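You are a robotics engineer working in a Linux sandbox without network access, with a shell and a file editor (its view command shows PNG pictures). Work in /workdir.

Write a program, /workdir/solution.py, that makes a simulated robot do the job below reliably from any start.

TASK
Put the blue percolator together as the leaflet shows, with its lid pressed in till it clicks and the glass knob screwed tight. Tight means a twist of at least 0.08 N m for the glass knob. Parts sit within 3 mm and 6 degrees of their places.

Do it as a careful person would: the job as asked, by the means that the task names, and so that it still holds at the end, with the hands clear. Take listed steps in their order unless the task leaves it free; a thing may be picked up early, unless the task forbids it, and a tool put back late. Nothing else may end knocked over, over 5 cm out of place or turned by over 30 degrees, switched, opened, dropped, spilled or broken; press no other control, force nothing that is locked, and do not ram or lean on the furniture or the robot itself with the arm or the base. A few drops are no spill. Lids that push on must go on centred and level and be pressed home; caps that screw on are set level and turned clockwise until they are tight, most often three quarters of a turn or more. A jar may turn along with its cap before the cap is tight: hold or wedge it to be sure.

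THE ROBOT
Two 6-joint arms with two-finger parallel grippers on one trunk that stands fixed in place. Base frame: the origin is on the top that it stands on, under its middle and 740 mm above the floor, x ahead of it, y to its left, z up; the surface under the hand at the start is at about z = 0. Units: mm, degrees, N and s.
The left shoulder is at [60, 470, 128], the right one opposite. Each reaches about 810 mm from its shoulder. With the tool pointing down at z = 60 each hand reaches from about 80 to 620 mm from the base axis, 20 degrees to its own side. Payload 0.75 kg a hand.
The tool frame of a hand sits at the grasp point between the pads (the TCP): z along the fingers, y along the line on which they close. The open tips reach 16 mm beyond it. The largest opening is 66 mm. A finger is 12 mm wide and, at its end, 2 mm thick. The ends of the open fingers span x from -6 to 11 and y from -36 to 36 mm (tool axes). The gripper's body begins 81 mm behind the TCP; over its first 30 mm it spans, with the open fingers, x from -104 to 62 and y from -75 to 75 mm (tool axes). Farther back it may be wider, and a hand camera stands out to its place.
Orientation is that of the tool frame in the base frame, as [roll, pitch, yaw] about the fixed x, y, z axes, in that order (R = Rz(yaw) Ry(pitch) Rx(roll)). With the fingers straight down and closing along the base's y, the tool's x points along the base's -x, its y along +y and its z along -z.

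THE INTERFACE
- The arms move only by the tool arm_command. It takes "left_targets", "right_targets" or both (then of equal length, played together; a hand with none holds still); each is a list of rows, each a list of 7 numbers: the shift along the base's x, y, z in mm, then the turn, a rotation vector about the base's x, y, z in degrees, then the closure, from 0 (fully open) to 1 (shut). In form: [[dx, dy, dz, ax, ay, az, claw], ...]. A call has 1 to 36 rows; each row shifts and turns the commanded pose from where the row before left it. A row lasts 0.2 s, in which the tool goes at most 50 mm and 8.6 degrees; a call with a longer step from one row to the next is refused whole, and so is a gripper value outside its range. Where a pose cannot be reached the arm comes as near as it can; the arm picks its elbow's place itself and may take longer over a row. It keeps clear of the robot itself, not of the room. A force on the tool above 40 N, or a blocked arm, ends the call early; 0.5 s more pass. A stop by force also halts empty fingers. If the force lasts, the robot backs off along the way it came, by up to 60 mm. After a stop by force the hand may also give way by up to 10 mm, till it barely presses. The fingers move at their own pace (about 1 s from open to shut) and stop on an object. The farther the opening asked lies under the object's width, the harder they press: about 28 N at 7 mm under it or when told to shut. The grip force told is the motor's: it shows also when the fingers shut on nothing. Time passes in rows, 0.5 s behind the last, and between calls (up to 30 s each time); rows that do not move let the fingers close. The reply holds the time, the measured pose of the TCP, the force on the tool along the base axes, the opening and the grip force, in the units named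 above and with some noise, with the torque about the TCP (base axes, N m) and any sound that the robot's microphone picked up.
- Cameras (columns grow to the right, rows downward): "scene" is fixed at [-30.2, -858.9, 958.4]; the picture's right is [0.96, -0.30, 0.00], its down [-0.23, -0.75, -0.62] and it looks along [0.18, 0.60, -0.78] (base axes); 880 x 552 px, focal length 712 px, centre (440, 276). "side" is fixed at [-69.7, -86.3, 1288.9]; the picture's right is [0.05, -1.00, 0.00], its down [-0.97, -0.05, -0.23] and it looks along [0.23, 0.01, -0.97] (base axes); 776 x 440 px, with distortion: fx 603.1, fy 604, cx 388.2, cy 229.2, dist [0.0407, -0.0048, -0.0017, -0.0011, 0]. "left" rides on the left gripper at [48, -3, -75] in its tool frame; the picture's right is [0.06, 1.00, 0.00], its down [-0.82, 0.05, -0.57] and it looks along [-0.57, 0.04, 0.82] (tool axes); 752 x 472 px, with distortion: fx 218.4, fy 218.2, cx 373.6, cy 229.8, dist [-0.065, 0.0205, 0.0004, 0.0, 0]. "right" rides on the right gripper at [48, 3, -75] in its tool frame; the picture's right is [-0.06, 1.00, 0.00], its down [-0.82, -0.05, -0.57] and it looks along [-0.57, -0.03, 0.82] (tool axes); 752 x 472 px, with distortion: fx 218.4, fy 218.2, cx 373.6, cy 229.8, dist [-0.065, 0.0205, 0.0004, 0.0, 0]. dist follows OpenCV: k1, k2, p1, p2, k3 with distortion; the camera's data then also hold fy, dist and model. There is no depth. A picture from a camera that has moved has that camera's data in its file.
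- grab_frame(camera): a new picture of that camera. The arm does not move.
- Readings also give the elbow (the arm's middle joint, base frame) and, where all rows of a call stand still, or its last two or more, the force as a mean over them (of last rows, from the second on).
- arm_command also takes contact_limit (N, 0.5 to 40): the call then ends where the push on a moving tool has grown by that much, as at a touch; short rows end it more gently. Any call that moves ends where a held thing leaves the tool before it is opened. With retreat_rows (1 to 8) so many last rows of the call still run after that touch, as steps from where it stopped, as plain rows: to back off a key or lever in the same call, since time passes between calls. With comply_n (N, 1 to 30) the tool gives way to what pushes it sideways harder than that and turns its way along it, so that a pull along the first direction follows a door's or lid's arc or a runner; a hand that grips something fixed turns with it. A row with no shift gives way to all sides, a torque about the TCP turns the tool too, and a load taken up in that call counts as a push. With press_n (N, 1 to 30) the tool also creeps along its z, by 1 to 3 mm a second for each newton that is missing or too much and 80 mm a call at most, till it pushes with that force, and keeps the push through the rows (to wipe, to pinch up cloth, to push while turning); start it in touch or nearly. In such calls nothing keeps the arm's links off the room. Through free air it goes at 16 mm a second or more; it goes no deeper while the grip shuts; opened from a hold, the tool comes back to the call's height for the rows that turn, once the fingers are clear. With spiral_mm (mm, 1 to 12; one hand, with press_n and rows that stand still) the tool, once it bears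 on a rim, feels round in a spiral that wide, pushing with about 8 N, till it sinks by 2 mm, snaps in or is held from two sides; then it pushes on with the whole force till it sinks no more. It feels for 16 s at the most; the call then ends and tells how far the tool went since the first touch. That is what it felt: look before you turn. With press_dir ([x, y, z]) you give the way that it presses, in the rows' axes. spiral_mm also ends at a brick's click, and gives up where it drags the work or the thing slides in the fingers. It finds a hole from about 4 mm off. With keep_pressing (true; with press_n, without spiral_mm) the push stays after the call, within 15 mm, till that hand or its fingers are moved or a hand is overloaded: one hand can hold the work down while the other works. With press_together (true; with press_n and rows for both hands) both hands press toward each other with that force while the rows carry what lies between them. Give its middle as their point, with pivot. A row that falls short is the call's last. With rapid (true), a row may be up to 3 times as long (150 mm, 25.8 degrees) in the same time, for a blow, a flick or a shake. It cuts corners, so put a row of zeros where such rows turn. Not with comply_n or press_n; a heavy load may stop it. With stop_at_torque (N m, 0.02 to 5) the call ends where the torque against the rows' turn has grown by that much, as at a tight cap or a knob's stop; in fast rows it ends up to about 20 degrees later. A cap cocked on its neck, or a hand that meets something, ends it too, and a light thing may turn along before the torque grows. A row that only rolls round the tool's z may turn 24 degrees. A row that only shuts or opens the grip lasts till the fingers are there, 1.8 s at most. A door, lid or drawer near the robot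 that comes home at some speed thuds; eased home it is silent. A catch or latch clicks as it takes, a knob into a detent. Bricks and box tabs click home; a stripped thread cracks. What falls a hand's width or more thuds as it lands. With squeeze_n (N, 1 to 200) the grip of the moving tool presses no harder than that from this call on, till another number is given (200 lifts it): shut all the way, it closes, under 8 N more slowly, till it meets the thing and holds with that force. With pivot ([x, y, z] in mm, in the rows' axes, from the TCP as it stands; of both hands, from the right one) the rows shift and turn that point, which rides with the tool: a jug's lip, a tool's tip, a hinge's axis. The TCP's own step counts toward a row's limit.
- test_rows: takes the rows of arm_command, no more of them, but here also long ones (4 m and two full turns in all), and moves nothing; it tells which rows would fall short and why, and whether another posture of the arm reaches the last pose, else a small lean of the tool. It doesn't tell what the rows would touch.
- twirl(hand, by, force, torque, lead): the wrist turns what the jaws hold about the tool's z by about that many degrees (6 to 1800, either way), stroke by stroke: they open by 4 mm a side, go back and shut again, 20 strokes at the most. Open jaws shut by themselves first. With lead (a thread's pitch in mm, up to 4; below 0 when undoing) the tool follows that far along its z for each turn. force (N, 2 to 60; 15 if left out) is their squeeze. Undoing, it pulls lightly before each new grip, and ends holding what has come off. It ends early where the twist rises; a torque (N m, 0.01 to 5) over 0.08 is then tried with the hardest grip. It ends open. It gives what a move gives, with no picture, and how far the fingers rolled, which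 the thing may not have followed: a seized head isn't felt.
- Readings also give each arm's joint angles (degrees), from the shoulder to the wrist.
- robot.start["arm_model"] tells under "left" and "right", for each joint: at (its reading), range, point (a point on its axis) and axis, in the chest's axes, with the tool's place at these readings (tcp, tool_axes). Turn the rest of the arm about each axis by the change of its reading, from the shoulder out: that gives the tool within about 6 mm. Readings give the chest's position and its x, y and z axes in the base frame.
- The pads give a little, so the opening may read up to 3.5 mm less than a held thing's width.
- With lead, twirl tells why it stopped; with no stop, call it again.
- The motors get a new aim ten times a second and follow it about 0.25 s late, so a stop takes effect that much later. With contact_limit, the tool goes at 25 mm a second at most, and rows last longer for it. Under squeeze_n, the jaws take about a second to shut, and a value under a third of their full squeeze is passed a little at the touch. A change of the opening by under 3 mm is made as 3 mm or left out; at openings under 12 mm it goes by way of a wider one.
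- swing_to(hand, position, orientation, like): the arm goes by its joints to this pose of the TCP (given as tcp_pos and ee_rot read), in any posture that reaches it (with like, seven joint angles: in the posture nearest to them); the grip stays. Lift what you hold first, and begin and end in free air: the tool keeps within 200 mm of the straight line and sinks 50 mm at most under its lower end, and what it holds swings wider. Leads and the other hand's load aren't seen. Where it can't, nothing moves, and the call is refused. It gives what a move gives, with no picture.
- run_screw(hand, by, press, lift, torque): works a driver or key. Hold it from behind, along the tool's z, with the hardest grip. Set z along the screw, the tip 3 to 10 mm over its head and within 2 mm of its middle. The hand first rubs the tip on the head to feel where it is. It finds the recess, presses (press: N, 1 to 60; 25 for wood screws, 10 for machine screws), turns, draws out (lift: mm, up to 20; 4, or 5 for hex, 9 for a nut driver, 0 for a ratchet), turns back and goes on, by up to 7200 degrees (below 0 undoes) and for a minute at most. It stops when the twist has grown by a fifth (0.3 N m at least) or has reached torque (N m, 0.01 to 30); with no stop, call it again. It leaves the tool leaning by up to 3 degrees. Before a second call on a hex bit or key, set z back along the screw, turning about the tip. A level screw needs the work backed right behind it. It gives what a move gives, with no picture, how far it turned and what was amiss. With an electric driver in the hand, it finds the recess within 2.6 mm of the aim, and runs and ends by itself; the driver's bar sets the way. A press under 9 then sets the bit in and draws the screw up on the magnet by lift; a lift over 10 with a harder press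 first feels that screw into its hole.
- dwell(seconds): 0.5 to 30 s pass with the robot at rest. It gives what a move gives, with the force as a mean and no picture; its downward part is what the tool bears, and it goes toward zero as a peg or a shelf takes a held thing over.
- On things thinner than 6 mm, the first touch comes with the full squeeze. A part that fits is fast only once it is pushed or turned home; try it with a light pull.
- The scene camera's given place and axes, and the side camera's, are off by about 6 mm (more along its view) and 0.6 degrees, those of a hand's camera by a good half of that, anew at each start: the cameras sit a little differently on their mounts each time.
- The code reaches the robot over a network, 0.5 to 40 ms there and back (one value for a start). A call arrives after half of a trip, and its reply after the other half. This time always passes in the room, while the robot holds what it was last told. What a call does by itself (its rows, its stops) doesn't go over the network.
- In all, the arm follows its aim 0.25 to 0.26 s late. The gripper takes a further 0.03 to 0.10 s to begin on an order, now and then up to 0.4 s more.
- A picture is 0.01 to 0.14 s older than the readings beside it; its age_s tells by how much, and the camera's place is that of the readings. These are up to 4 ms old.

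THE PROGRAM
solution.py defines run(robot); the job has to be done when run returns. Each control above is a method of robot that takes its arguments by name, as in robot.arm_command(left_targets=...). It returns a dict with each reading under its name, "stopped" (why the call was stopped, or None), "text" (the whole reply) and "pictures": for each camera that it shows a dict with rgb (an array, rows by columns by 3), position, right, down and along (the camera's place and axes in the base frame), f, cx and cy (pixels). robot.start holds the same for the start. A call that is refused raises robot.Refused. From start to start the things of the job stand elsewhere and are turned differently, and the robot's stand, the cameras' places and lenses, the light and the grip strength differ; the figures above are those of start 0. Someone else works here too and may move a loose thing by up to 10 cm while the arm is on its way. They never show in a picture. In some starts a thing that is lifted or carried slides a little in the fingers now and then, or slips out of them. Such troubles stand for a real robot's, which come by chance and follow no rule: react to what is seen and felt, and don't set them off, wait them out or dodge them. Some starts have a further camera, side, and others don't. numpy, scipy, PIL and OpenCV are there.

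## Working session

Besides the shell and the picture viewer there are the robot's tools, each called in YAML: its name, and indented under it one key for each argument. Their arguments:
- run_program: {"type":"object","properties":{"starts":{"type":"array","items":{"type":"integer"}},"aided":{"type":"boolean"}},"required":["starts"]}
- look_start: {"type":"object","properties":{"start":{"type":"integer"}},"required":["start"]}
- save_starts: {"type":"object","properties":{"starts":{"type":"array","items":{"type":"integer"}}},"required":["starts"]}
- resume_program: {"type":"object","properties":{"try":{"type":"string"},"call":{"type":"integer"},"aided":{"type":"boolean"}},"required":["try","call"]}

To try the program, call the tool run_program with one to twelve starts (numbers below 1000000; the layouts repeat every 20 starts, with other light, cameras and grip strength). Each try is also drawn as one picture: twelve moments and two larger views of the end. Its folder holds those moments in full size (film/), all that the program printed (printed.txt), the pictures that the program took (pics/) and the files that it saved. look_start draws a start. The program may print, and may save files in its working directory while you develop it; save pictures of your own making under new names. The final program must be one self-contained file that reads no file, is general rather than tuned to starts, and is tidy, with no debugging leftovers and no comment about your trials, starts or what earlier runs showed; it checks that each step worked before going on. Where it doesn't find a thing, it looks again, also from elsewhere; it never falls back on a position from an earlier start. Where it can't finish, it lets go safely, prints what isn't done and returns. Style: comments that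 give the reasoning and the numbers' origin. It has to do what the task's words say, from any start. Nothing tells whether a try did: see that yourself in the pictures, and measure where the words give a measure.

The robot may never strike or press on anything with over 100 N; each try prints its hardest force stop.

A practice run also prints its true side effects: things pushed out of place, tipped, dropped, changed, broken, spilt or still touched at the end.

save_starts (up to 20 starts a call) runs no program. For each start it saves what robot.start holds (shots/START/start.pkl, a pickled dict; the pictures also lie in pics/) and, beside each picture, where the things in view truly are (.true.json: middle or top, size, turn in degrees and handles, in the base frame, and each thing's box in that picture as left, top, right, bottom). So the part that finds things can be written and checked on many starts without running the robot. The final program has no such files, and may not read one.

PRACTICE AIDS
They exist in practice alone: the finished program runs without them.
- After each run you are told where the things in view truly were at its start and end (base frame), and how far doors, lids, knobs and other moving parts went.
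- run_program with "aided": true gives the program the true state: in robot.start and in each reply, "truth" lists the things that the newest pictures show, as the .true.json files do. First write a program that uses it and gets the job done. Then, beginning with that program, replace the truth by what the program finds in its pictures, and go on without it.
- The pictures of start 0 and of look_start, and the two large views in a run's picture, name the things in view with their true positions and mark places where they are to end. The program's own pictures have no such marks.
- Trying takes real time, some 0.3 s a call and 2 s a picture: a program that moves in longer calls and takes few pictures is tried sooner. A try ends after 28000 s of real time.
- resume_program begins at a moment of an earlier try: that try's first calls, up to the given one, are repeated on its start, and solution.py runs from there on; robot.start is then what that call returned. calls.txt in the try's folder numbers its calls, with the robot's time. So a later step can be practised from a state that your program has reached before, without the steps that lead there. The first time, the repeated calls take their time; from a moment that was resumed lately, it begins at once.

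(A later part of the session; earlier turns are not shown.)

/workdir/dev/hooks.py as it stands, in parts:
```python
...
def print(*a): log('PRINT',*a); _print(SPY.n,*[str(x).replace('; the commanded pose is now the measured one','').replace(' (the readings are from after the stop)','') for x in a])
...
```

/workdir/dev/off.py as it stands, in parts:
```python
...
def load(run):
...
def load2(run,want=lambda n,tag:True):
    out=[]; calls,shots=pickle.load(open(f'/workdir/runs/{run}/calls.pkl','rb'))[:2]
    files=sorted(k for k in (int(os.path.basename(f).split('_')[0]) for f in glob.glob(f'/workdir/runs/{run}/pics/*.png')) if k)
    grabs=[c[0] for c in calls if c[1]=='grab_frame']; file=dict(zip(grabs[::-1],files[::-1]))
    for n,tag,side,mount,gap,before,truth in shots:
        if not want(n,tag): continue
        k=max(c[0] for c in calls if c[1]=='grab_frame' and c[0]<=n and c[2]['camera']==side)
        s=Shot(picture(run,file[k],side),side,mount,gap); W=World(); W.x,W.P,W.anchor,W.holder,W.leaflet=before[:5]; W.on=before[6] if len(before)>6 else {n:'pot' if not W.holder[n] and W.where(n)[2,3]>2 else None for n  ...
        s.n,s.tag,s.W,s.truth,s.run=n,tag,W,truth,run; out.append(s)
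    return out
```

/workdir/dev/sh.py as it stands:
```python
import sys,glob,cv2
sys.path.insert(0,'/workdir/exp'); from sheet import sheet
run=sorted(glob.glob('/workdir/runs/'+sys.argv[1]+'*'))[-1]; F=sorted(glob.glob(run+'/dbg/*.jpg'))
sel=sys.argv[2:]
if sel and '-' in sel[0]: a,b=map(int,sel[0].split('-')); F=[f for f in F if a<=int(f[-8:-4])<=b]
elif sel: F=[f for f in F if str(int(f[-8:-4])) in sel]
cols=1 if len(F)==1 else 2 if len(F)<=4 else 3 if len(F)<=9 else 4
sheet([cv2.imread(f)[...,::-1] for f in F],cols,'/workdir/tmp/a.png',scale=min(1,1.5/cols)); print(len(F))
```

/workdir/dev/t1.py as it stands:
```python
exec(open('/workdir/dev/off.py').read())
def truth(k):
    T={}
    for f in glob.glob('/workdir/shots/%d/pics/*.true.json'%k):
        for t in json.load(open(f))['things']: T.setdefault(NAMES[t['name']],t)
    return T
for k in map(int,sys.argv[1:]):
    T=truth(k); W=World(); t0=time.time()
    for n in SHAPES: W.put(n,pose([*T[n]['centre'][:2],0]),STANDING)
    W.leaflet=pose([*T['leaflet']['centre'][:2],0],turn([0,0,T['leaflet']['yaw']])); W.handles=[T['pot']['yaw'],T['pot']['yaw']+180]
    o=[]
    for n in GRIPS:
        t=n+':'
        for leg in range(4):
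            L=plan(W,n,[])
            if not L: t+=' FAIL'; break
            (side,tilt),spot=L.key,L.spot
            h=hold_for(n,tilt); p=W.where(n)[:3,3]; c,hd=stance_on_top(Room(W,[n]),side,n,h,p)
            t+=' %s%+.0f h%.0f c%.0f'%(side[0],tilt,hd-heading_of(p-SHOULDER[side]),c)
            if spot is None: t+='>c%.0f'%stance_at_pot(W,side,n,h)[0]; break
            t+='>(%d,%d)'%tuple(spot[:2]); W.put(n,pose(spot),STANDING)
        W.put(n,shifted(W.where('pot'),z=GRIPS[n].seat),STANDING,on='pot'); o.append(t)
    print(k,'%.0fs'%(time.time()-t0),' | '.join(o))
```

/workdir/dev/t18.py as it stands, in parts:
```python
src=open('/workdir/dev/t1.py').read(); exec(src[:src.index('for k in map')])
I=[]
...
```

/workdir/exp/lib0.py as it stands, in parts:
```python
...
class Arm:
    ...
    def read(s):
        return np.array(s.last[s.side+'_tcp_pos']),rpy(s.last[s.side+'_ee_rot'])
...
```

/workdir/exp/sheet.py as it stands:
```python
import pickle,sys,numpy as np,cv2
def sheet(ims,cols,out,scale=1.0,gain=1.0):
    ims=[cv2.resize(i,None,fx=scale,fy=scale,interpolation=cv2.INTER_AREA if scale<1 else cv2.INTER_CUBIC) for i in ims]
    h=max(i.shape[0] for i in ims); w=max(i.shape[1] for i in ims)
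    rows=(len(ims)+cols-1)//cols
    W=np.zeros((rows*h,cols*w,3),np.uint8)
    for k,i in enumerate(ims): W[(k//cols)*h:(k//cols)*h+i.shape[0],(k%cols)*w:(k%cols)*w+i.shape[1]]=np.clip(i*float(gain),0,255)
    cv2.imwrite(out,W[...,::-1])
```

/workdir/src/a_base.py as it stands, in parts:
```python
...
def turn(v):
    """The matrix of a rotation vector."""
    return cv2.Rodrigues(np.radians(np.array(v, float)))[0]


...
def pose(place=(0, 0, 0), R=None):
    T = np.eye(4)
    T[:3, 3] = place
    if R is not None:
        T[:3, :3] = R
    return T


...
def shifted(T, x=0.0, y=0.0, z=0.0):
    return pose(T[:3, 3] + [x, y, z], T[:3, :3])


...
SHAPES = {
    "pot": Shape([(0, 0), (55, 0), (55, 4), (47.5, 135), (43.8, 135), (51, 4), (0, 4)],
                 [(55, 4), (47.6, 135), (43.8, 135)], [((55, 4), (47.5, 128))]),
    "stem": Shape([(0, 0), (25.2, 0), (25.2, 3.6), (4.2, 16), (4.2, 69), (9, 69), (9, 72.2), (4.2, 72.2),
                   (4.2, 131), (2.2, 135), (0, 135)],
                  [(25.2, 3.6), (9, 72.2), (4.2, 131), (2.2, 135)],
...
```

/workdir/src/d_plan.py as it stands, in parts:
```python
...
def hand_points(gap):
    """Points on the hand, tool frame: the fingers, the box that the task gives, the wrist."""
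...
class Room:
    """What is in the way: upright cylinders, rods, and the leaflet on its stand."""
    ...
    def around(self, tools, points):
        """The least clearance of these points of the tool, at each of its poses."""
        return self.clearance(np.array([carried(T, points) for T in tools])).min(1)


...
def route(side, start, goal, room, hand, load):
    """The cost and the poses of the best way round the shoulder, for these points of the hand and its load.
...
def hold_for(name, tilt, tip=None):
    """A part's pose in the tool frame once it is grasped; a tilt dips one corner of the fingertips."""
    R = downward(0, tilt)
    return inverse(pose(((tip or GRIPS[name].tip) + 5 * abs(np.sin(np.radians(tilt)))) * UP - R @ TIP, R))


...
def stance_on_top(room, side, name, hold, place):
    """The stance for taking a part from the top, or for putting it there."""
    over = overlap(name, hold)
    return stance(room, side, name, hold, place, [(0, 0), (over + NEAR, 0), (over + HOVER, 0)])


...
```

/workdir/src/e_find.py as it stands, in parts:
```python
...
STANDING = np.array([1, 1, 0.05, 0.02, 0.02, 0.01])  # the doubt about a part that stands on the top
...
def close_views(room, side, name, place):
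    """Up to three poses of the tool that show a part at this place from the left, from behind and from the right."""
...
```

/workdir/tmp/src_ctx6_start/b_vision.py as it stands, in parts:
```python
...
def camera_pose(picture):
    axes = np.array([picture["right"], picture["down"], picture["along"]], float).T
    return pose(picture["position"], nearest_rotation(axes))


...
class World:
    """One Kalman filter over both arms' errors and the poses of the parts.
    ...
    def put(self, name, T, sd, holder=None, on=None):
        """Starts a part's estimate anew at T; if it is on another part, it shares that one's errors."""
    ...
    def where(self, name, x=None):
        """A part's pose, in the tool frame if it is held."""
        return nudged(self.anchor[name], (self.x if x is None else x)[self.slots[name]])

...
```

View /workdir/tmp/b.png

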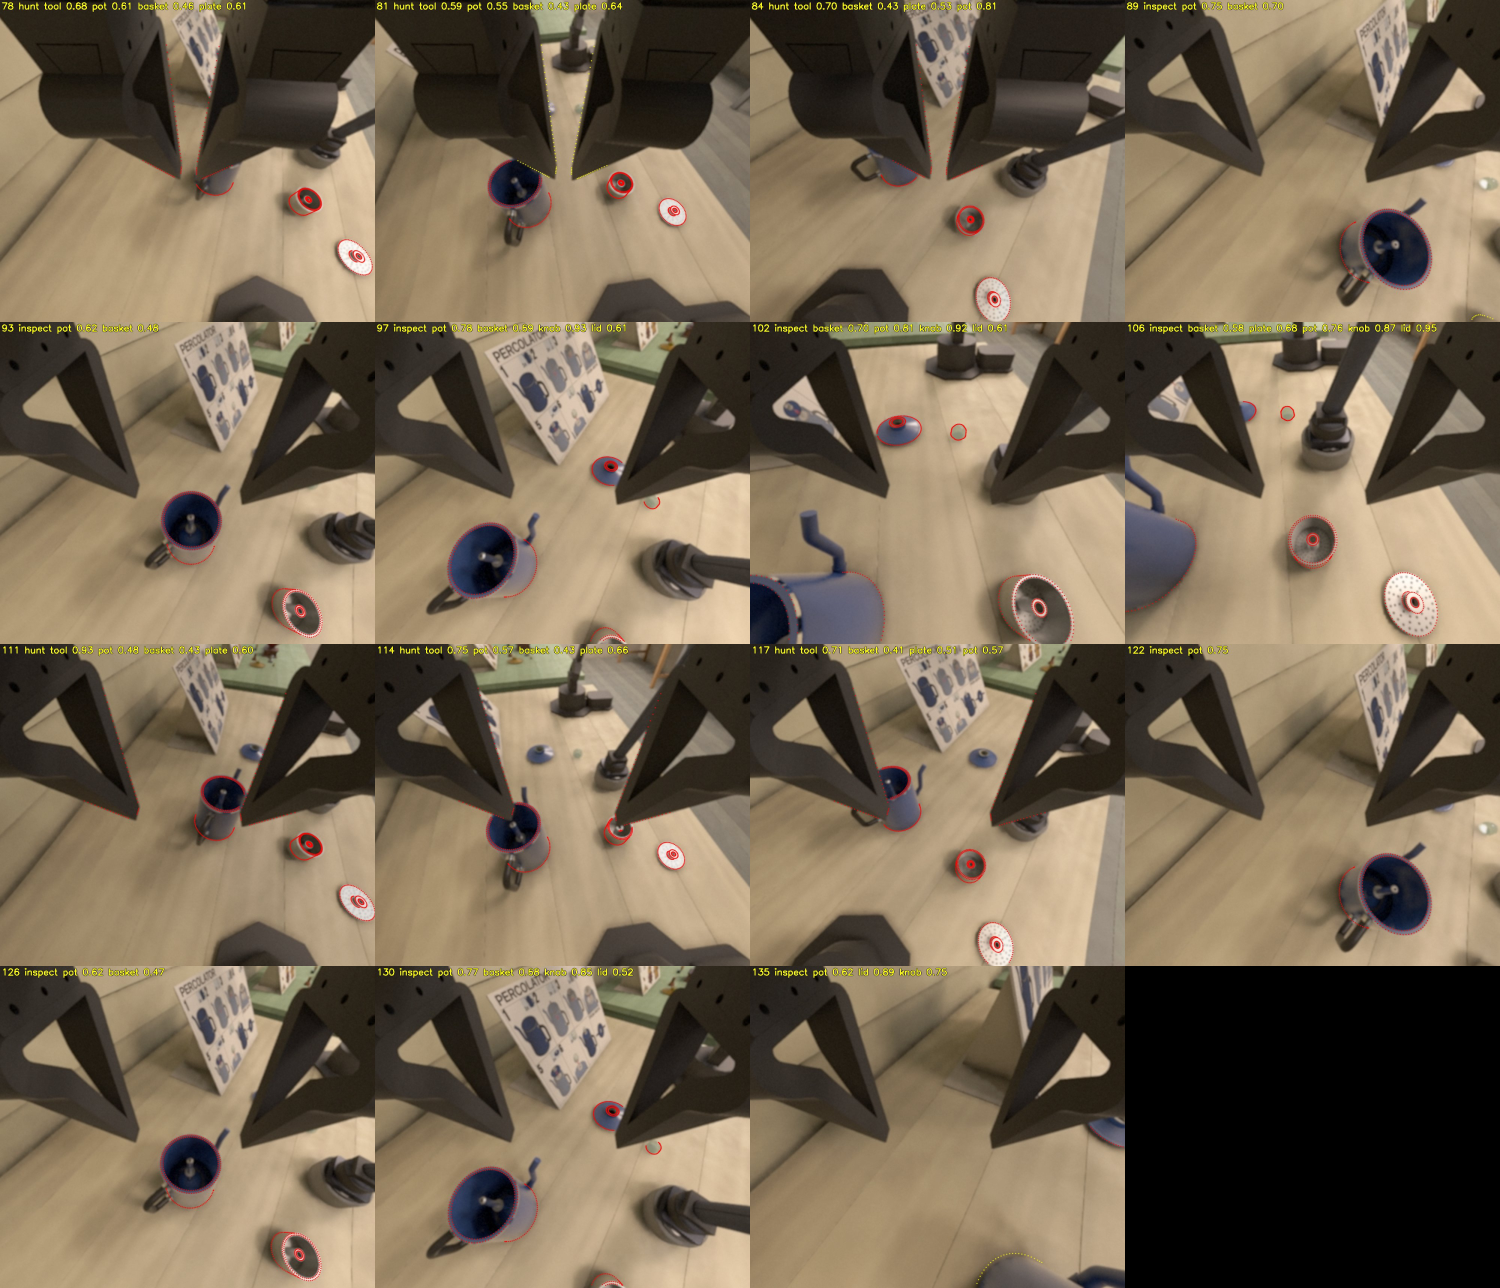

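View /workdir/tmp/a.png

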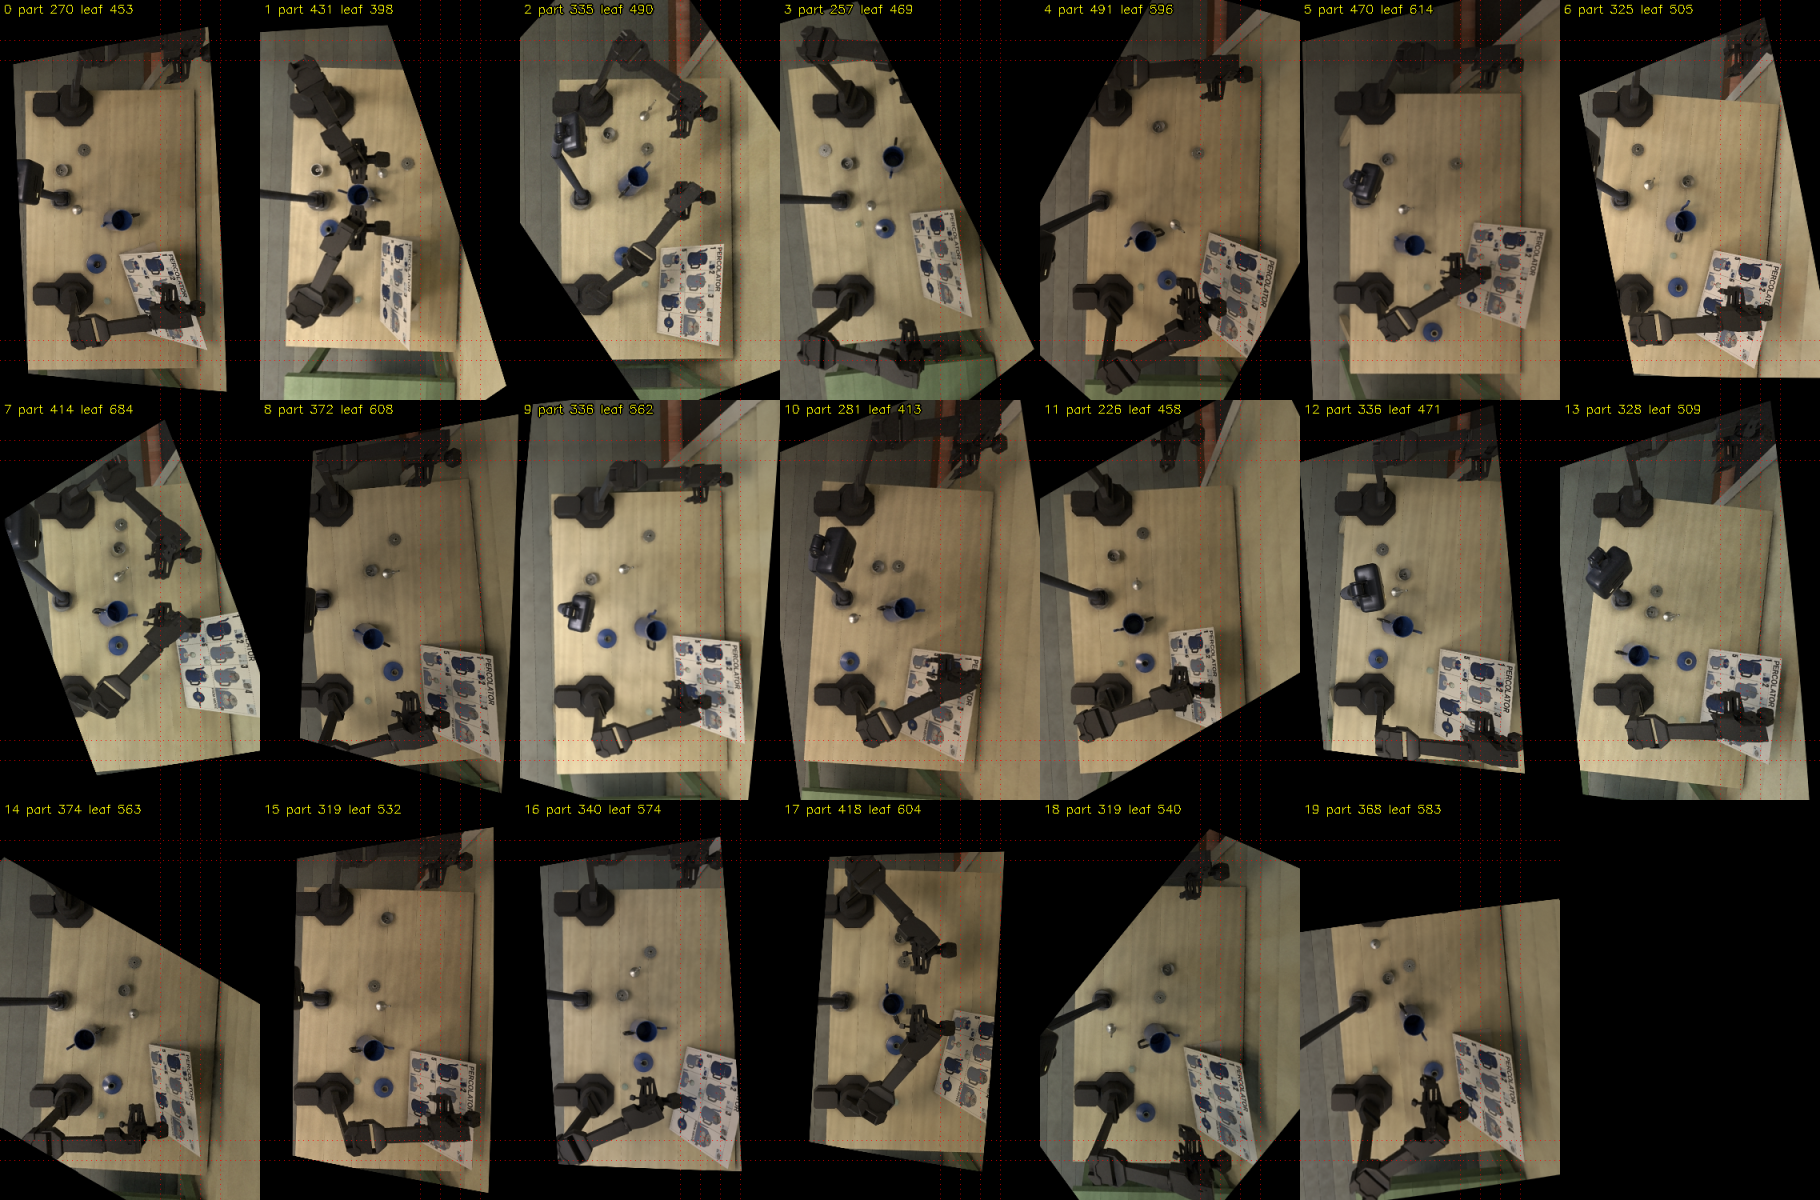

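```bash
cd /workdir && cat > tmp/q.py <<'E'
exec(open('/workdir/dev/off.py').read())
L=[l.split() for l in open('runs/026_start63/calls.txt')]; g=[int(l[0]) for l in L if l[-1]=='grab_frame']
F=sorted(glob.glob('runs/026_start63/pics/*.json'),key=lambda f:int(os.path.basename(f).split('_')[0])); F=[f for f in F if not os.path.basename(f).startswith('000') and 'true' not in f]
print(len(g),len(F))
D=dict(zip(g,F))
for n in (102,106,267,271,354,358,1422):
    if n in D: p=json.load(open(D[n])); print(n,D[n][-14:],np.array(p['position']))
W=World(); W.put('pot',pose([257,195,0]),STANDING); W.handles=[82,262]
for name,place in (('stem',[130,60,0]),('basket',[130,60,0])):
    V=list(close_views(Room(W),'left',name,np.array(place,float))); print([T[:3,3] for T in V])
    for a,b in zip(V,V[1:]):
        c,t=route('left',a,shifted(b,z=25),Room(W),hand_points(66),np.zeros((0,3))); print(Room(W).around(t,hand_points(66)).round(), [int(T[2,3]) for T in t])
E
python3 tmp/q.py; python3 dev/sh.py 026_start61 850-975; grep -h "| hand" runs/025_*/log.txt | awk '{print $3,$4}' | sed 's#/.*##' | awk '{n[$1]++; if(!($1 in m)||$2<m[$1])m[$1]=$2} END{for(k in n)print k,n[k],m[k]}'
```

```text
520 520
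102 /119_left.json [142.3 148.2 252.3]
106 /124_left.json [ 40.  223.  252.8]
267 /298_left.json [220.4 246.5 306.9]
271 /302_left.json [178.  154.9 307.3]
354 391_right.json [ 315.4 -245.2  393.3]
1422 488_right.json [  89.9 -268.2  397.9]
[array([242.94,  49.1 , 175.  ]), array([124.26,  93.64, 175.  ])]
[59. 75. 68. 68. 73. 83. 97. 88.] [195, 215, 215, 215, 215, 215, 215, 200]
[array([221.4 ,  41.62, 100.  ]), array([127.1,  77. , 100. ])]
[36. 37. 39. 35. 41. 45. 62. 56.] [120, 140, 160, 160, 160, 140, 140, 125]
25
~basket 1 0.64
basket 52 0.56
~knob 2 0.30
lid 35 0.61
plate 52 0.49
knob 43 0.54
stem 54 0.43
```

View /workdir/tmp/a.png

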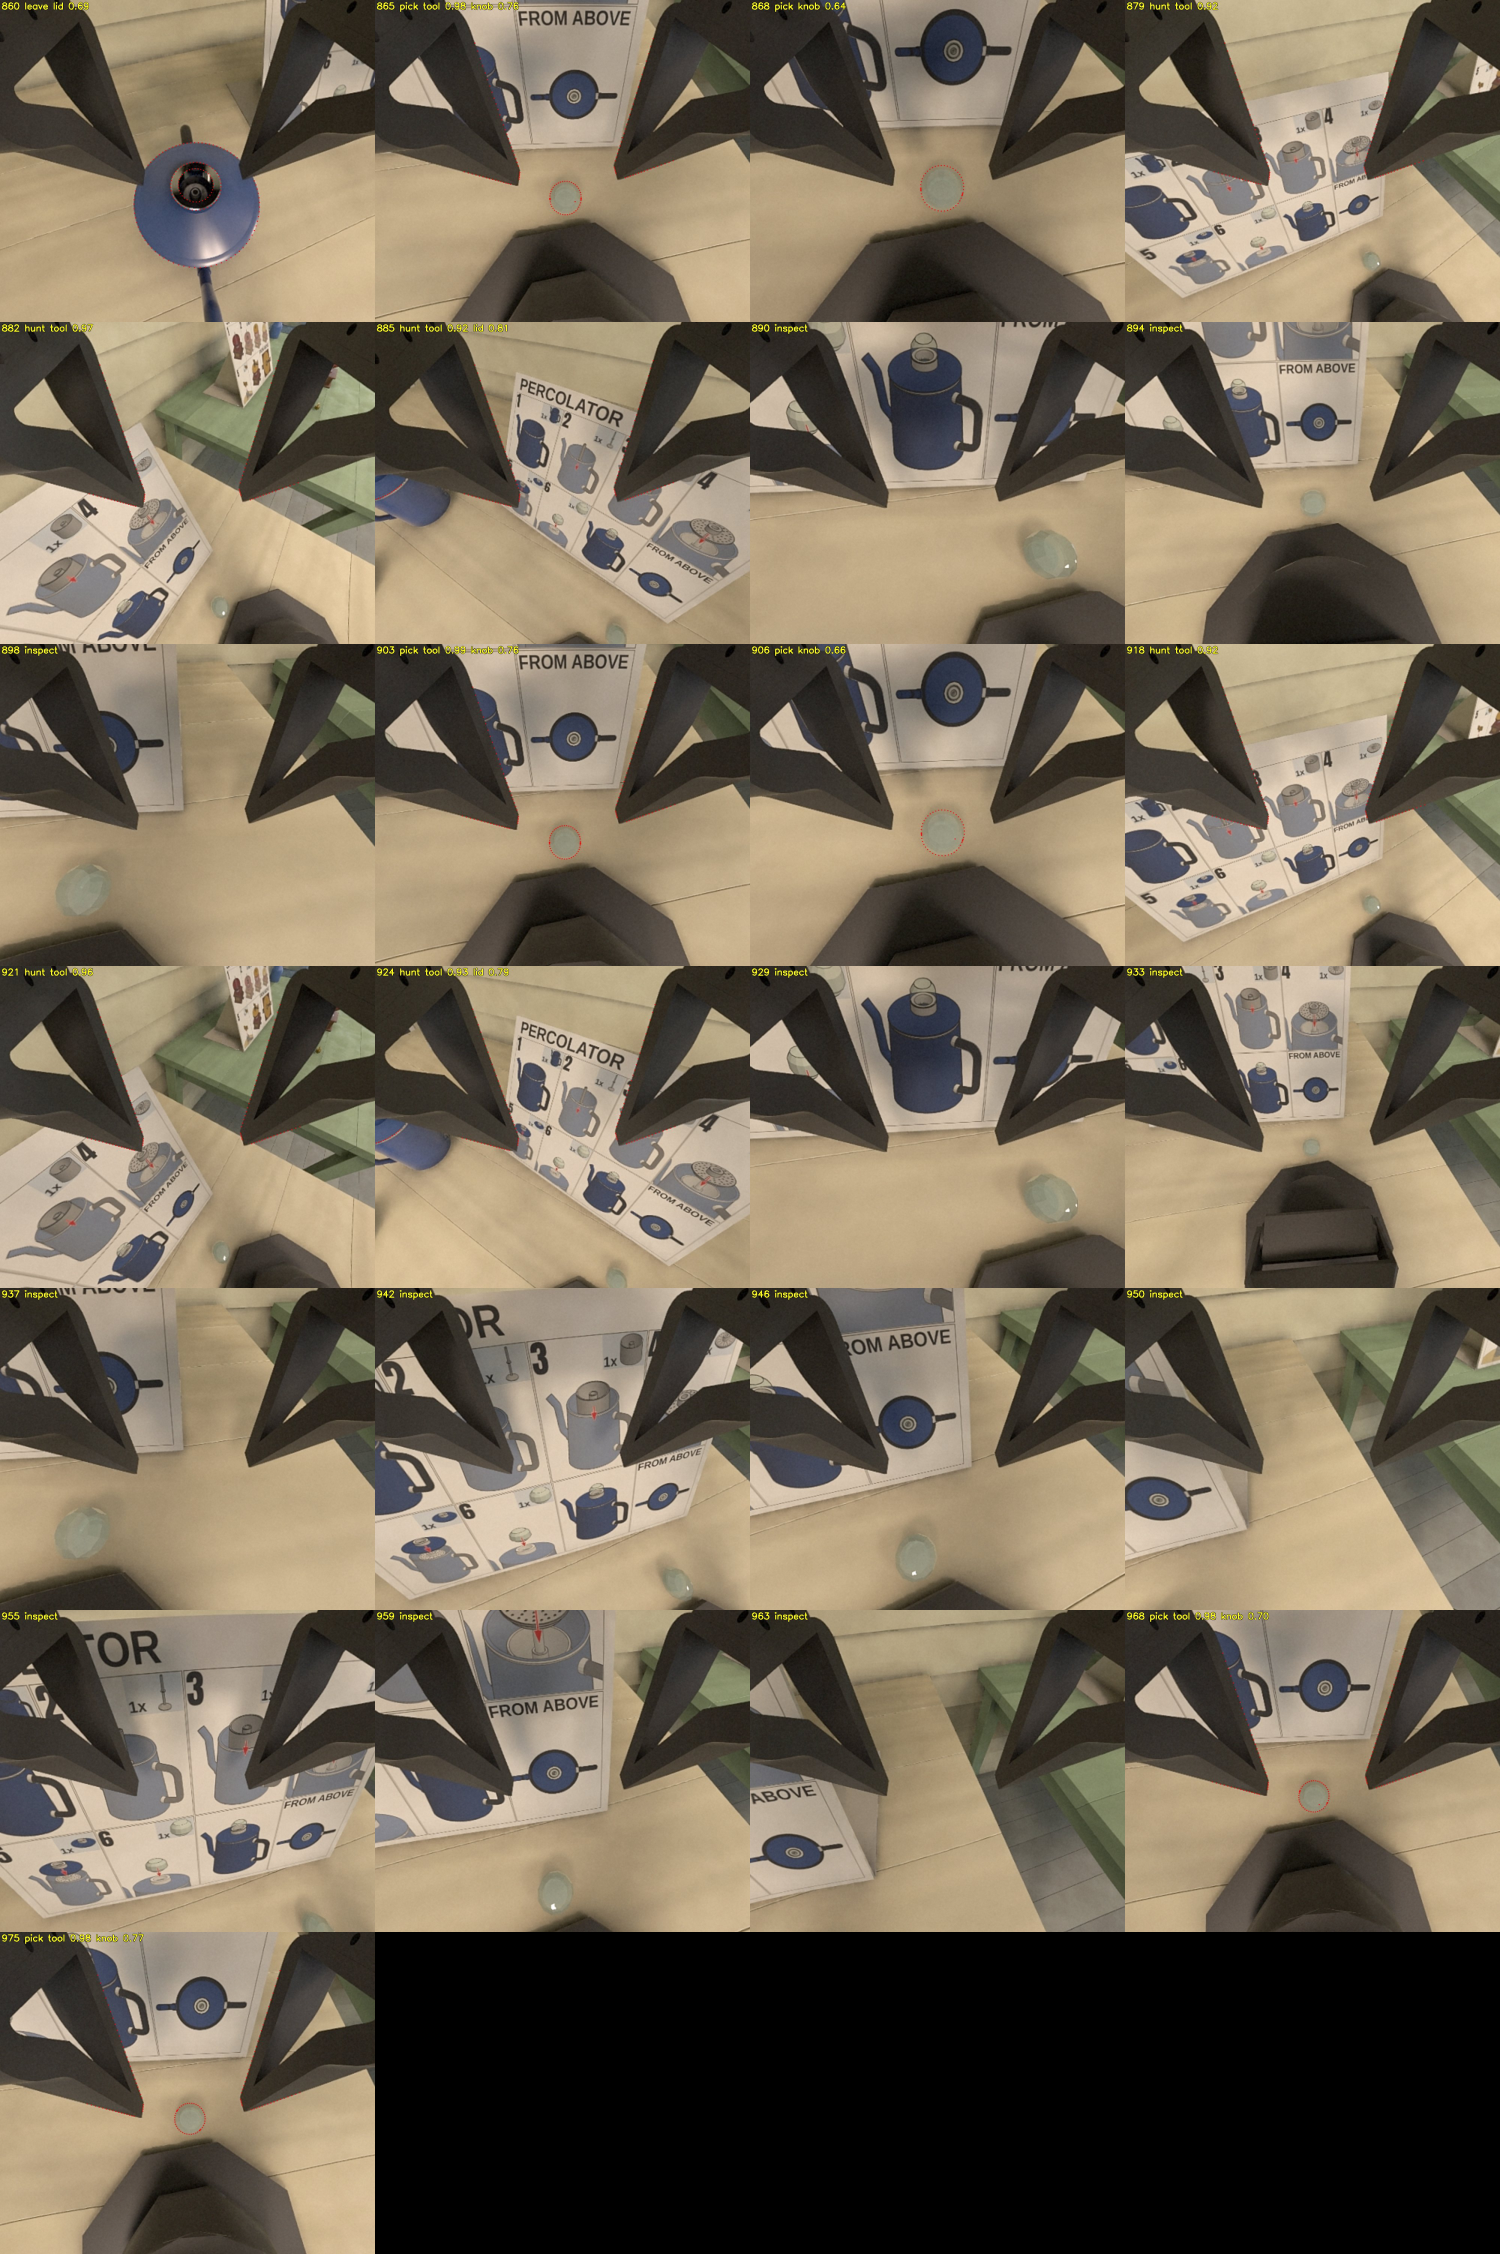

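```bash
cd /workdir && sed -n '/add knob/,$p' runs/025_start61/log.txt | head -16 | cut -c1-200; python3 dev/t1.py 1; cat > tmp/q.py <<'E'
src=open('/workdir/dev/t1.py').read(); exec(src[:src.index('for k in map')])
T=truth(1); W=World()
for n in SHAPES: W.put(n,pose([*T[n]['centre'][:2],0]),STANDING)
W.leaflet=pose([*T['leaflet']['centre'][:2],0],turn([0,0,T['leaflet']['yaw']])); W.handles=[T['pot']['yaw'],T['pot']['yaw']+180]
for dx in (-6,-3,0,3,6,12,20,30):
    p=W.where('knob')[:3,3]+[dx,0,0]
    print(dx,[(t,)+tuple(np.round(x) if x is not None else None for x in stance_on_top(Room(W,['knob']),'right','knob',hold_for('knob',t),p)) for t in (0,-9,-18)])
L=[l.split() for l in open('runs/026_start61/calls.txt')]; g=[int(l[0]) for l in L if l[-1]=='grab_frame']
F=sorted(glob.glob('runs/026_start61/pics/*.json'),key=lambda f:int(os.path.basename(f).split('_')[0])); F=[f for f in F if not os.path.basename(f).startswith('000') and 'true' not in f]
D=dict(zip(g,F))
for n in g:
    if n in (865,868,903,906) or 966<n<1000: p=json.load(open(D[n])); print(n,np.array(p['position']),np.array(p['along']))
E
python3 tmp/q.py | sed 's/np.float64//g'; grep -h "pick right knob" -A9 runs/025_start6[18]/log.txt | grep -E "pick|lower|approach" | cut -c1-120
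```

```text
 321 add knob
 321 pick right knob -9.0
 326   look knob 0.75/53/s4 
 329   look knob 0.57/53/s2 
 331   approach 2 calls [ 0.3  0.7 -1.4] drag 3.6
 336   lower True 5 calls [-0.8  1.  -0.1] F 3.3 drag 4.1
 339   lower True 3 calls [ 0.2 -0.3  0.4] F 4.4 drag 4.6
 341   look knob 0.66/55/s2 
 346   look knob 0.64/32/s0 | hand [ 3.2 -0.1 24.3] lean [8.7 0.3] gap 31.6 {knob [191.0, -486.0] t0 y156 z36.0}
 346 put_down right knob [ 110. -210.    0.]
 350   look knob 0.67/32/s0 pot 0.69/32/s8 | hand [ 3.2 -0.1 24.3] lean [8.9 0.3] gap 31.6 {knob [116.0, -210.0] t1 y-116 z30.0}
 355   approach 5 calls [ 1.   0.2 -0.4] drag 4.4
 362   lower False 7 calls [  1.3   0.5 -11.6] F 9.5 drag 4.1
 368   look knob 0.70/53/s1 pot 0.58/51/s8 
 368 pick right knob 0
 373   look knob 0.74/53/s0 pot 0.89/52/s6 
1 12s stem: l+12 h0 c0>c0 | basket: l+6 h0 c0>c0 | plate: l+0 h0 c0>c4 | lid: r+0 h15 c1>c8 | knob: r-9 h0 c0>(140,-210) r+0 h0 c0>c0
-6 [(0, (inf), None), (-9, (0.0), (-8.0)), (-18, (30.0), (-8.0))]
-3 [(0, (inf), None), (-9, (0.0), (-8.0)), (-18, (43.0), (-8.0))]
0 [(0, (inf), None), (-9, (0.0), (-7.0)), (-18, (inf), None)]
3 [(0, (inf), None), (-9, (0.0), (-7.0)), (-18, (inf), None)]
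6 [(0, (inf), None), (-9, (3.0), (-7.0)), (-18, (inf), None)]
12 [(0, (inf), None), (-9, (16.0), (-7.0)), (-18, (inf), None)]
20 [(0, (inf), None), (-9, (49.0), (-6.0)), (-18, (inf), None)]
30 [(0, (inf), None), (-9, (inf), None), (-18, (inf), None)]
865 [ 159.4 -481.   188.2] [ 0.46 -0.09 -0.89]
868 [ 159.6 -481.7  138.2] [ 0.46 -0.09 -0.88]
903 [ 158.2 -481.9  188.5] [ 0.46 -0.09 -0.88]
906 [ 160.3 -481.3  139.1] [ 0.46 -0.09 -0.88]
968 [ 173.3 -483.4  191.2] [ 0.32 -0.07 -0.94]
975 [ 175.5 -483.2  191.4] [ 0.31 -0.07 -0.95]
978 [ 175.4 -483.2  142.1] [ 0.32 -0.07 -0.94]
990 [ 174.5 -483.4  105.8] [ 0.32 -0.07 -0.94]
995 [ 173.2 -483.1  140.4] [ 0.32 -0.07 -0.95]
999 [ 104.6 -221.5  135.2] [ 0.07  0.29 -0.95]
 321 pick right knob -9.0
 331   approach 2 calls [ 0.3  0.7 -1.4] drag 3.6
 336   lower True 5 calls [-0.8  1.  -0.1] F 3.3 drag 4.1
 339   lower True 3 calls [ 0.2 -0.3  0.4] F 4.4 drag 4.6
 368 pick right knob 0
 379   approach 3 calls [-0.4  0.8 -1.3] drag 4.2
 384   lower True 5 calls [-0.2  0.5  0.4] F 4.2 drag 4.4
 386   lower True 2 calls [-0.3 -0.1 -0.5] F 4.4 drag 4.4
 436 pick right knob 0
 447   approach 3 calls [-0.2 -0.5  0.4] drag 4.3
 452   lower True 5 calls [-0.6  0.1  0.1] F 4.4 drag 4.4
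 454   lower True 2 calls [-0.4  0.  -0.4] F 3.8 drag 4.7
```

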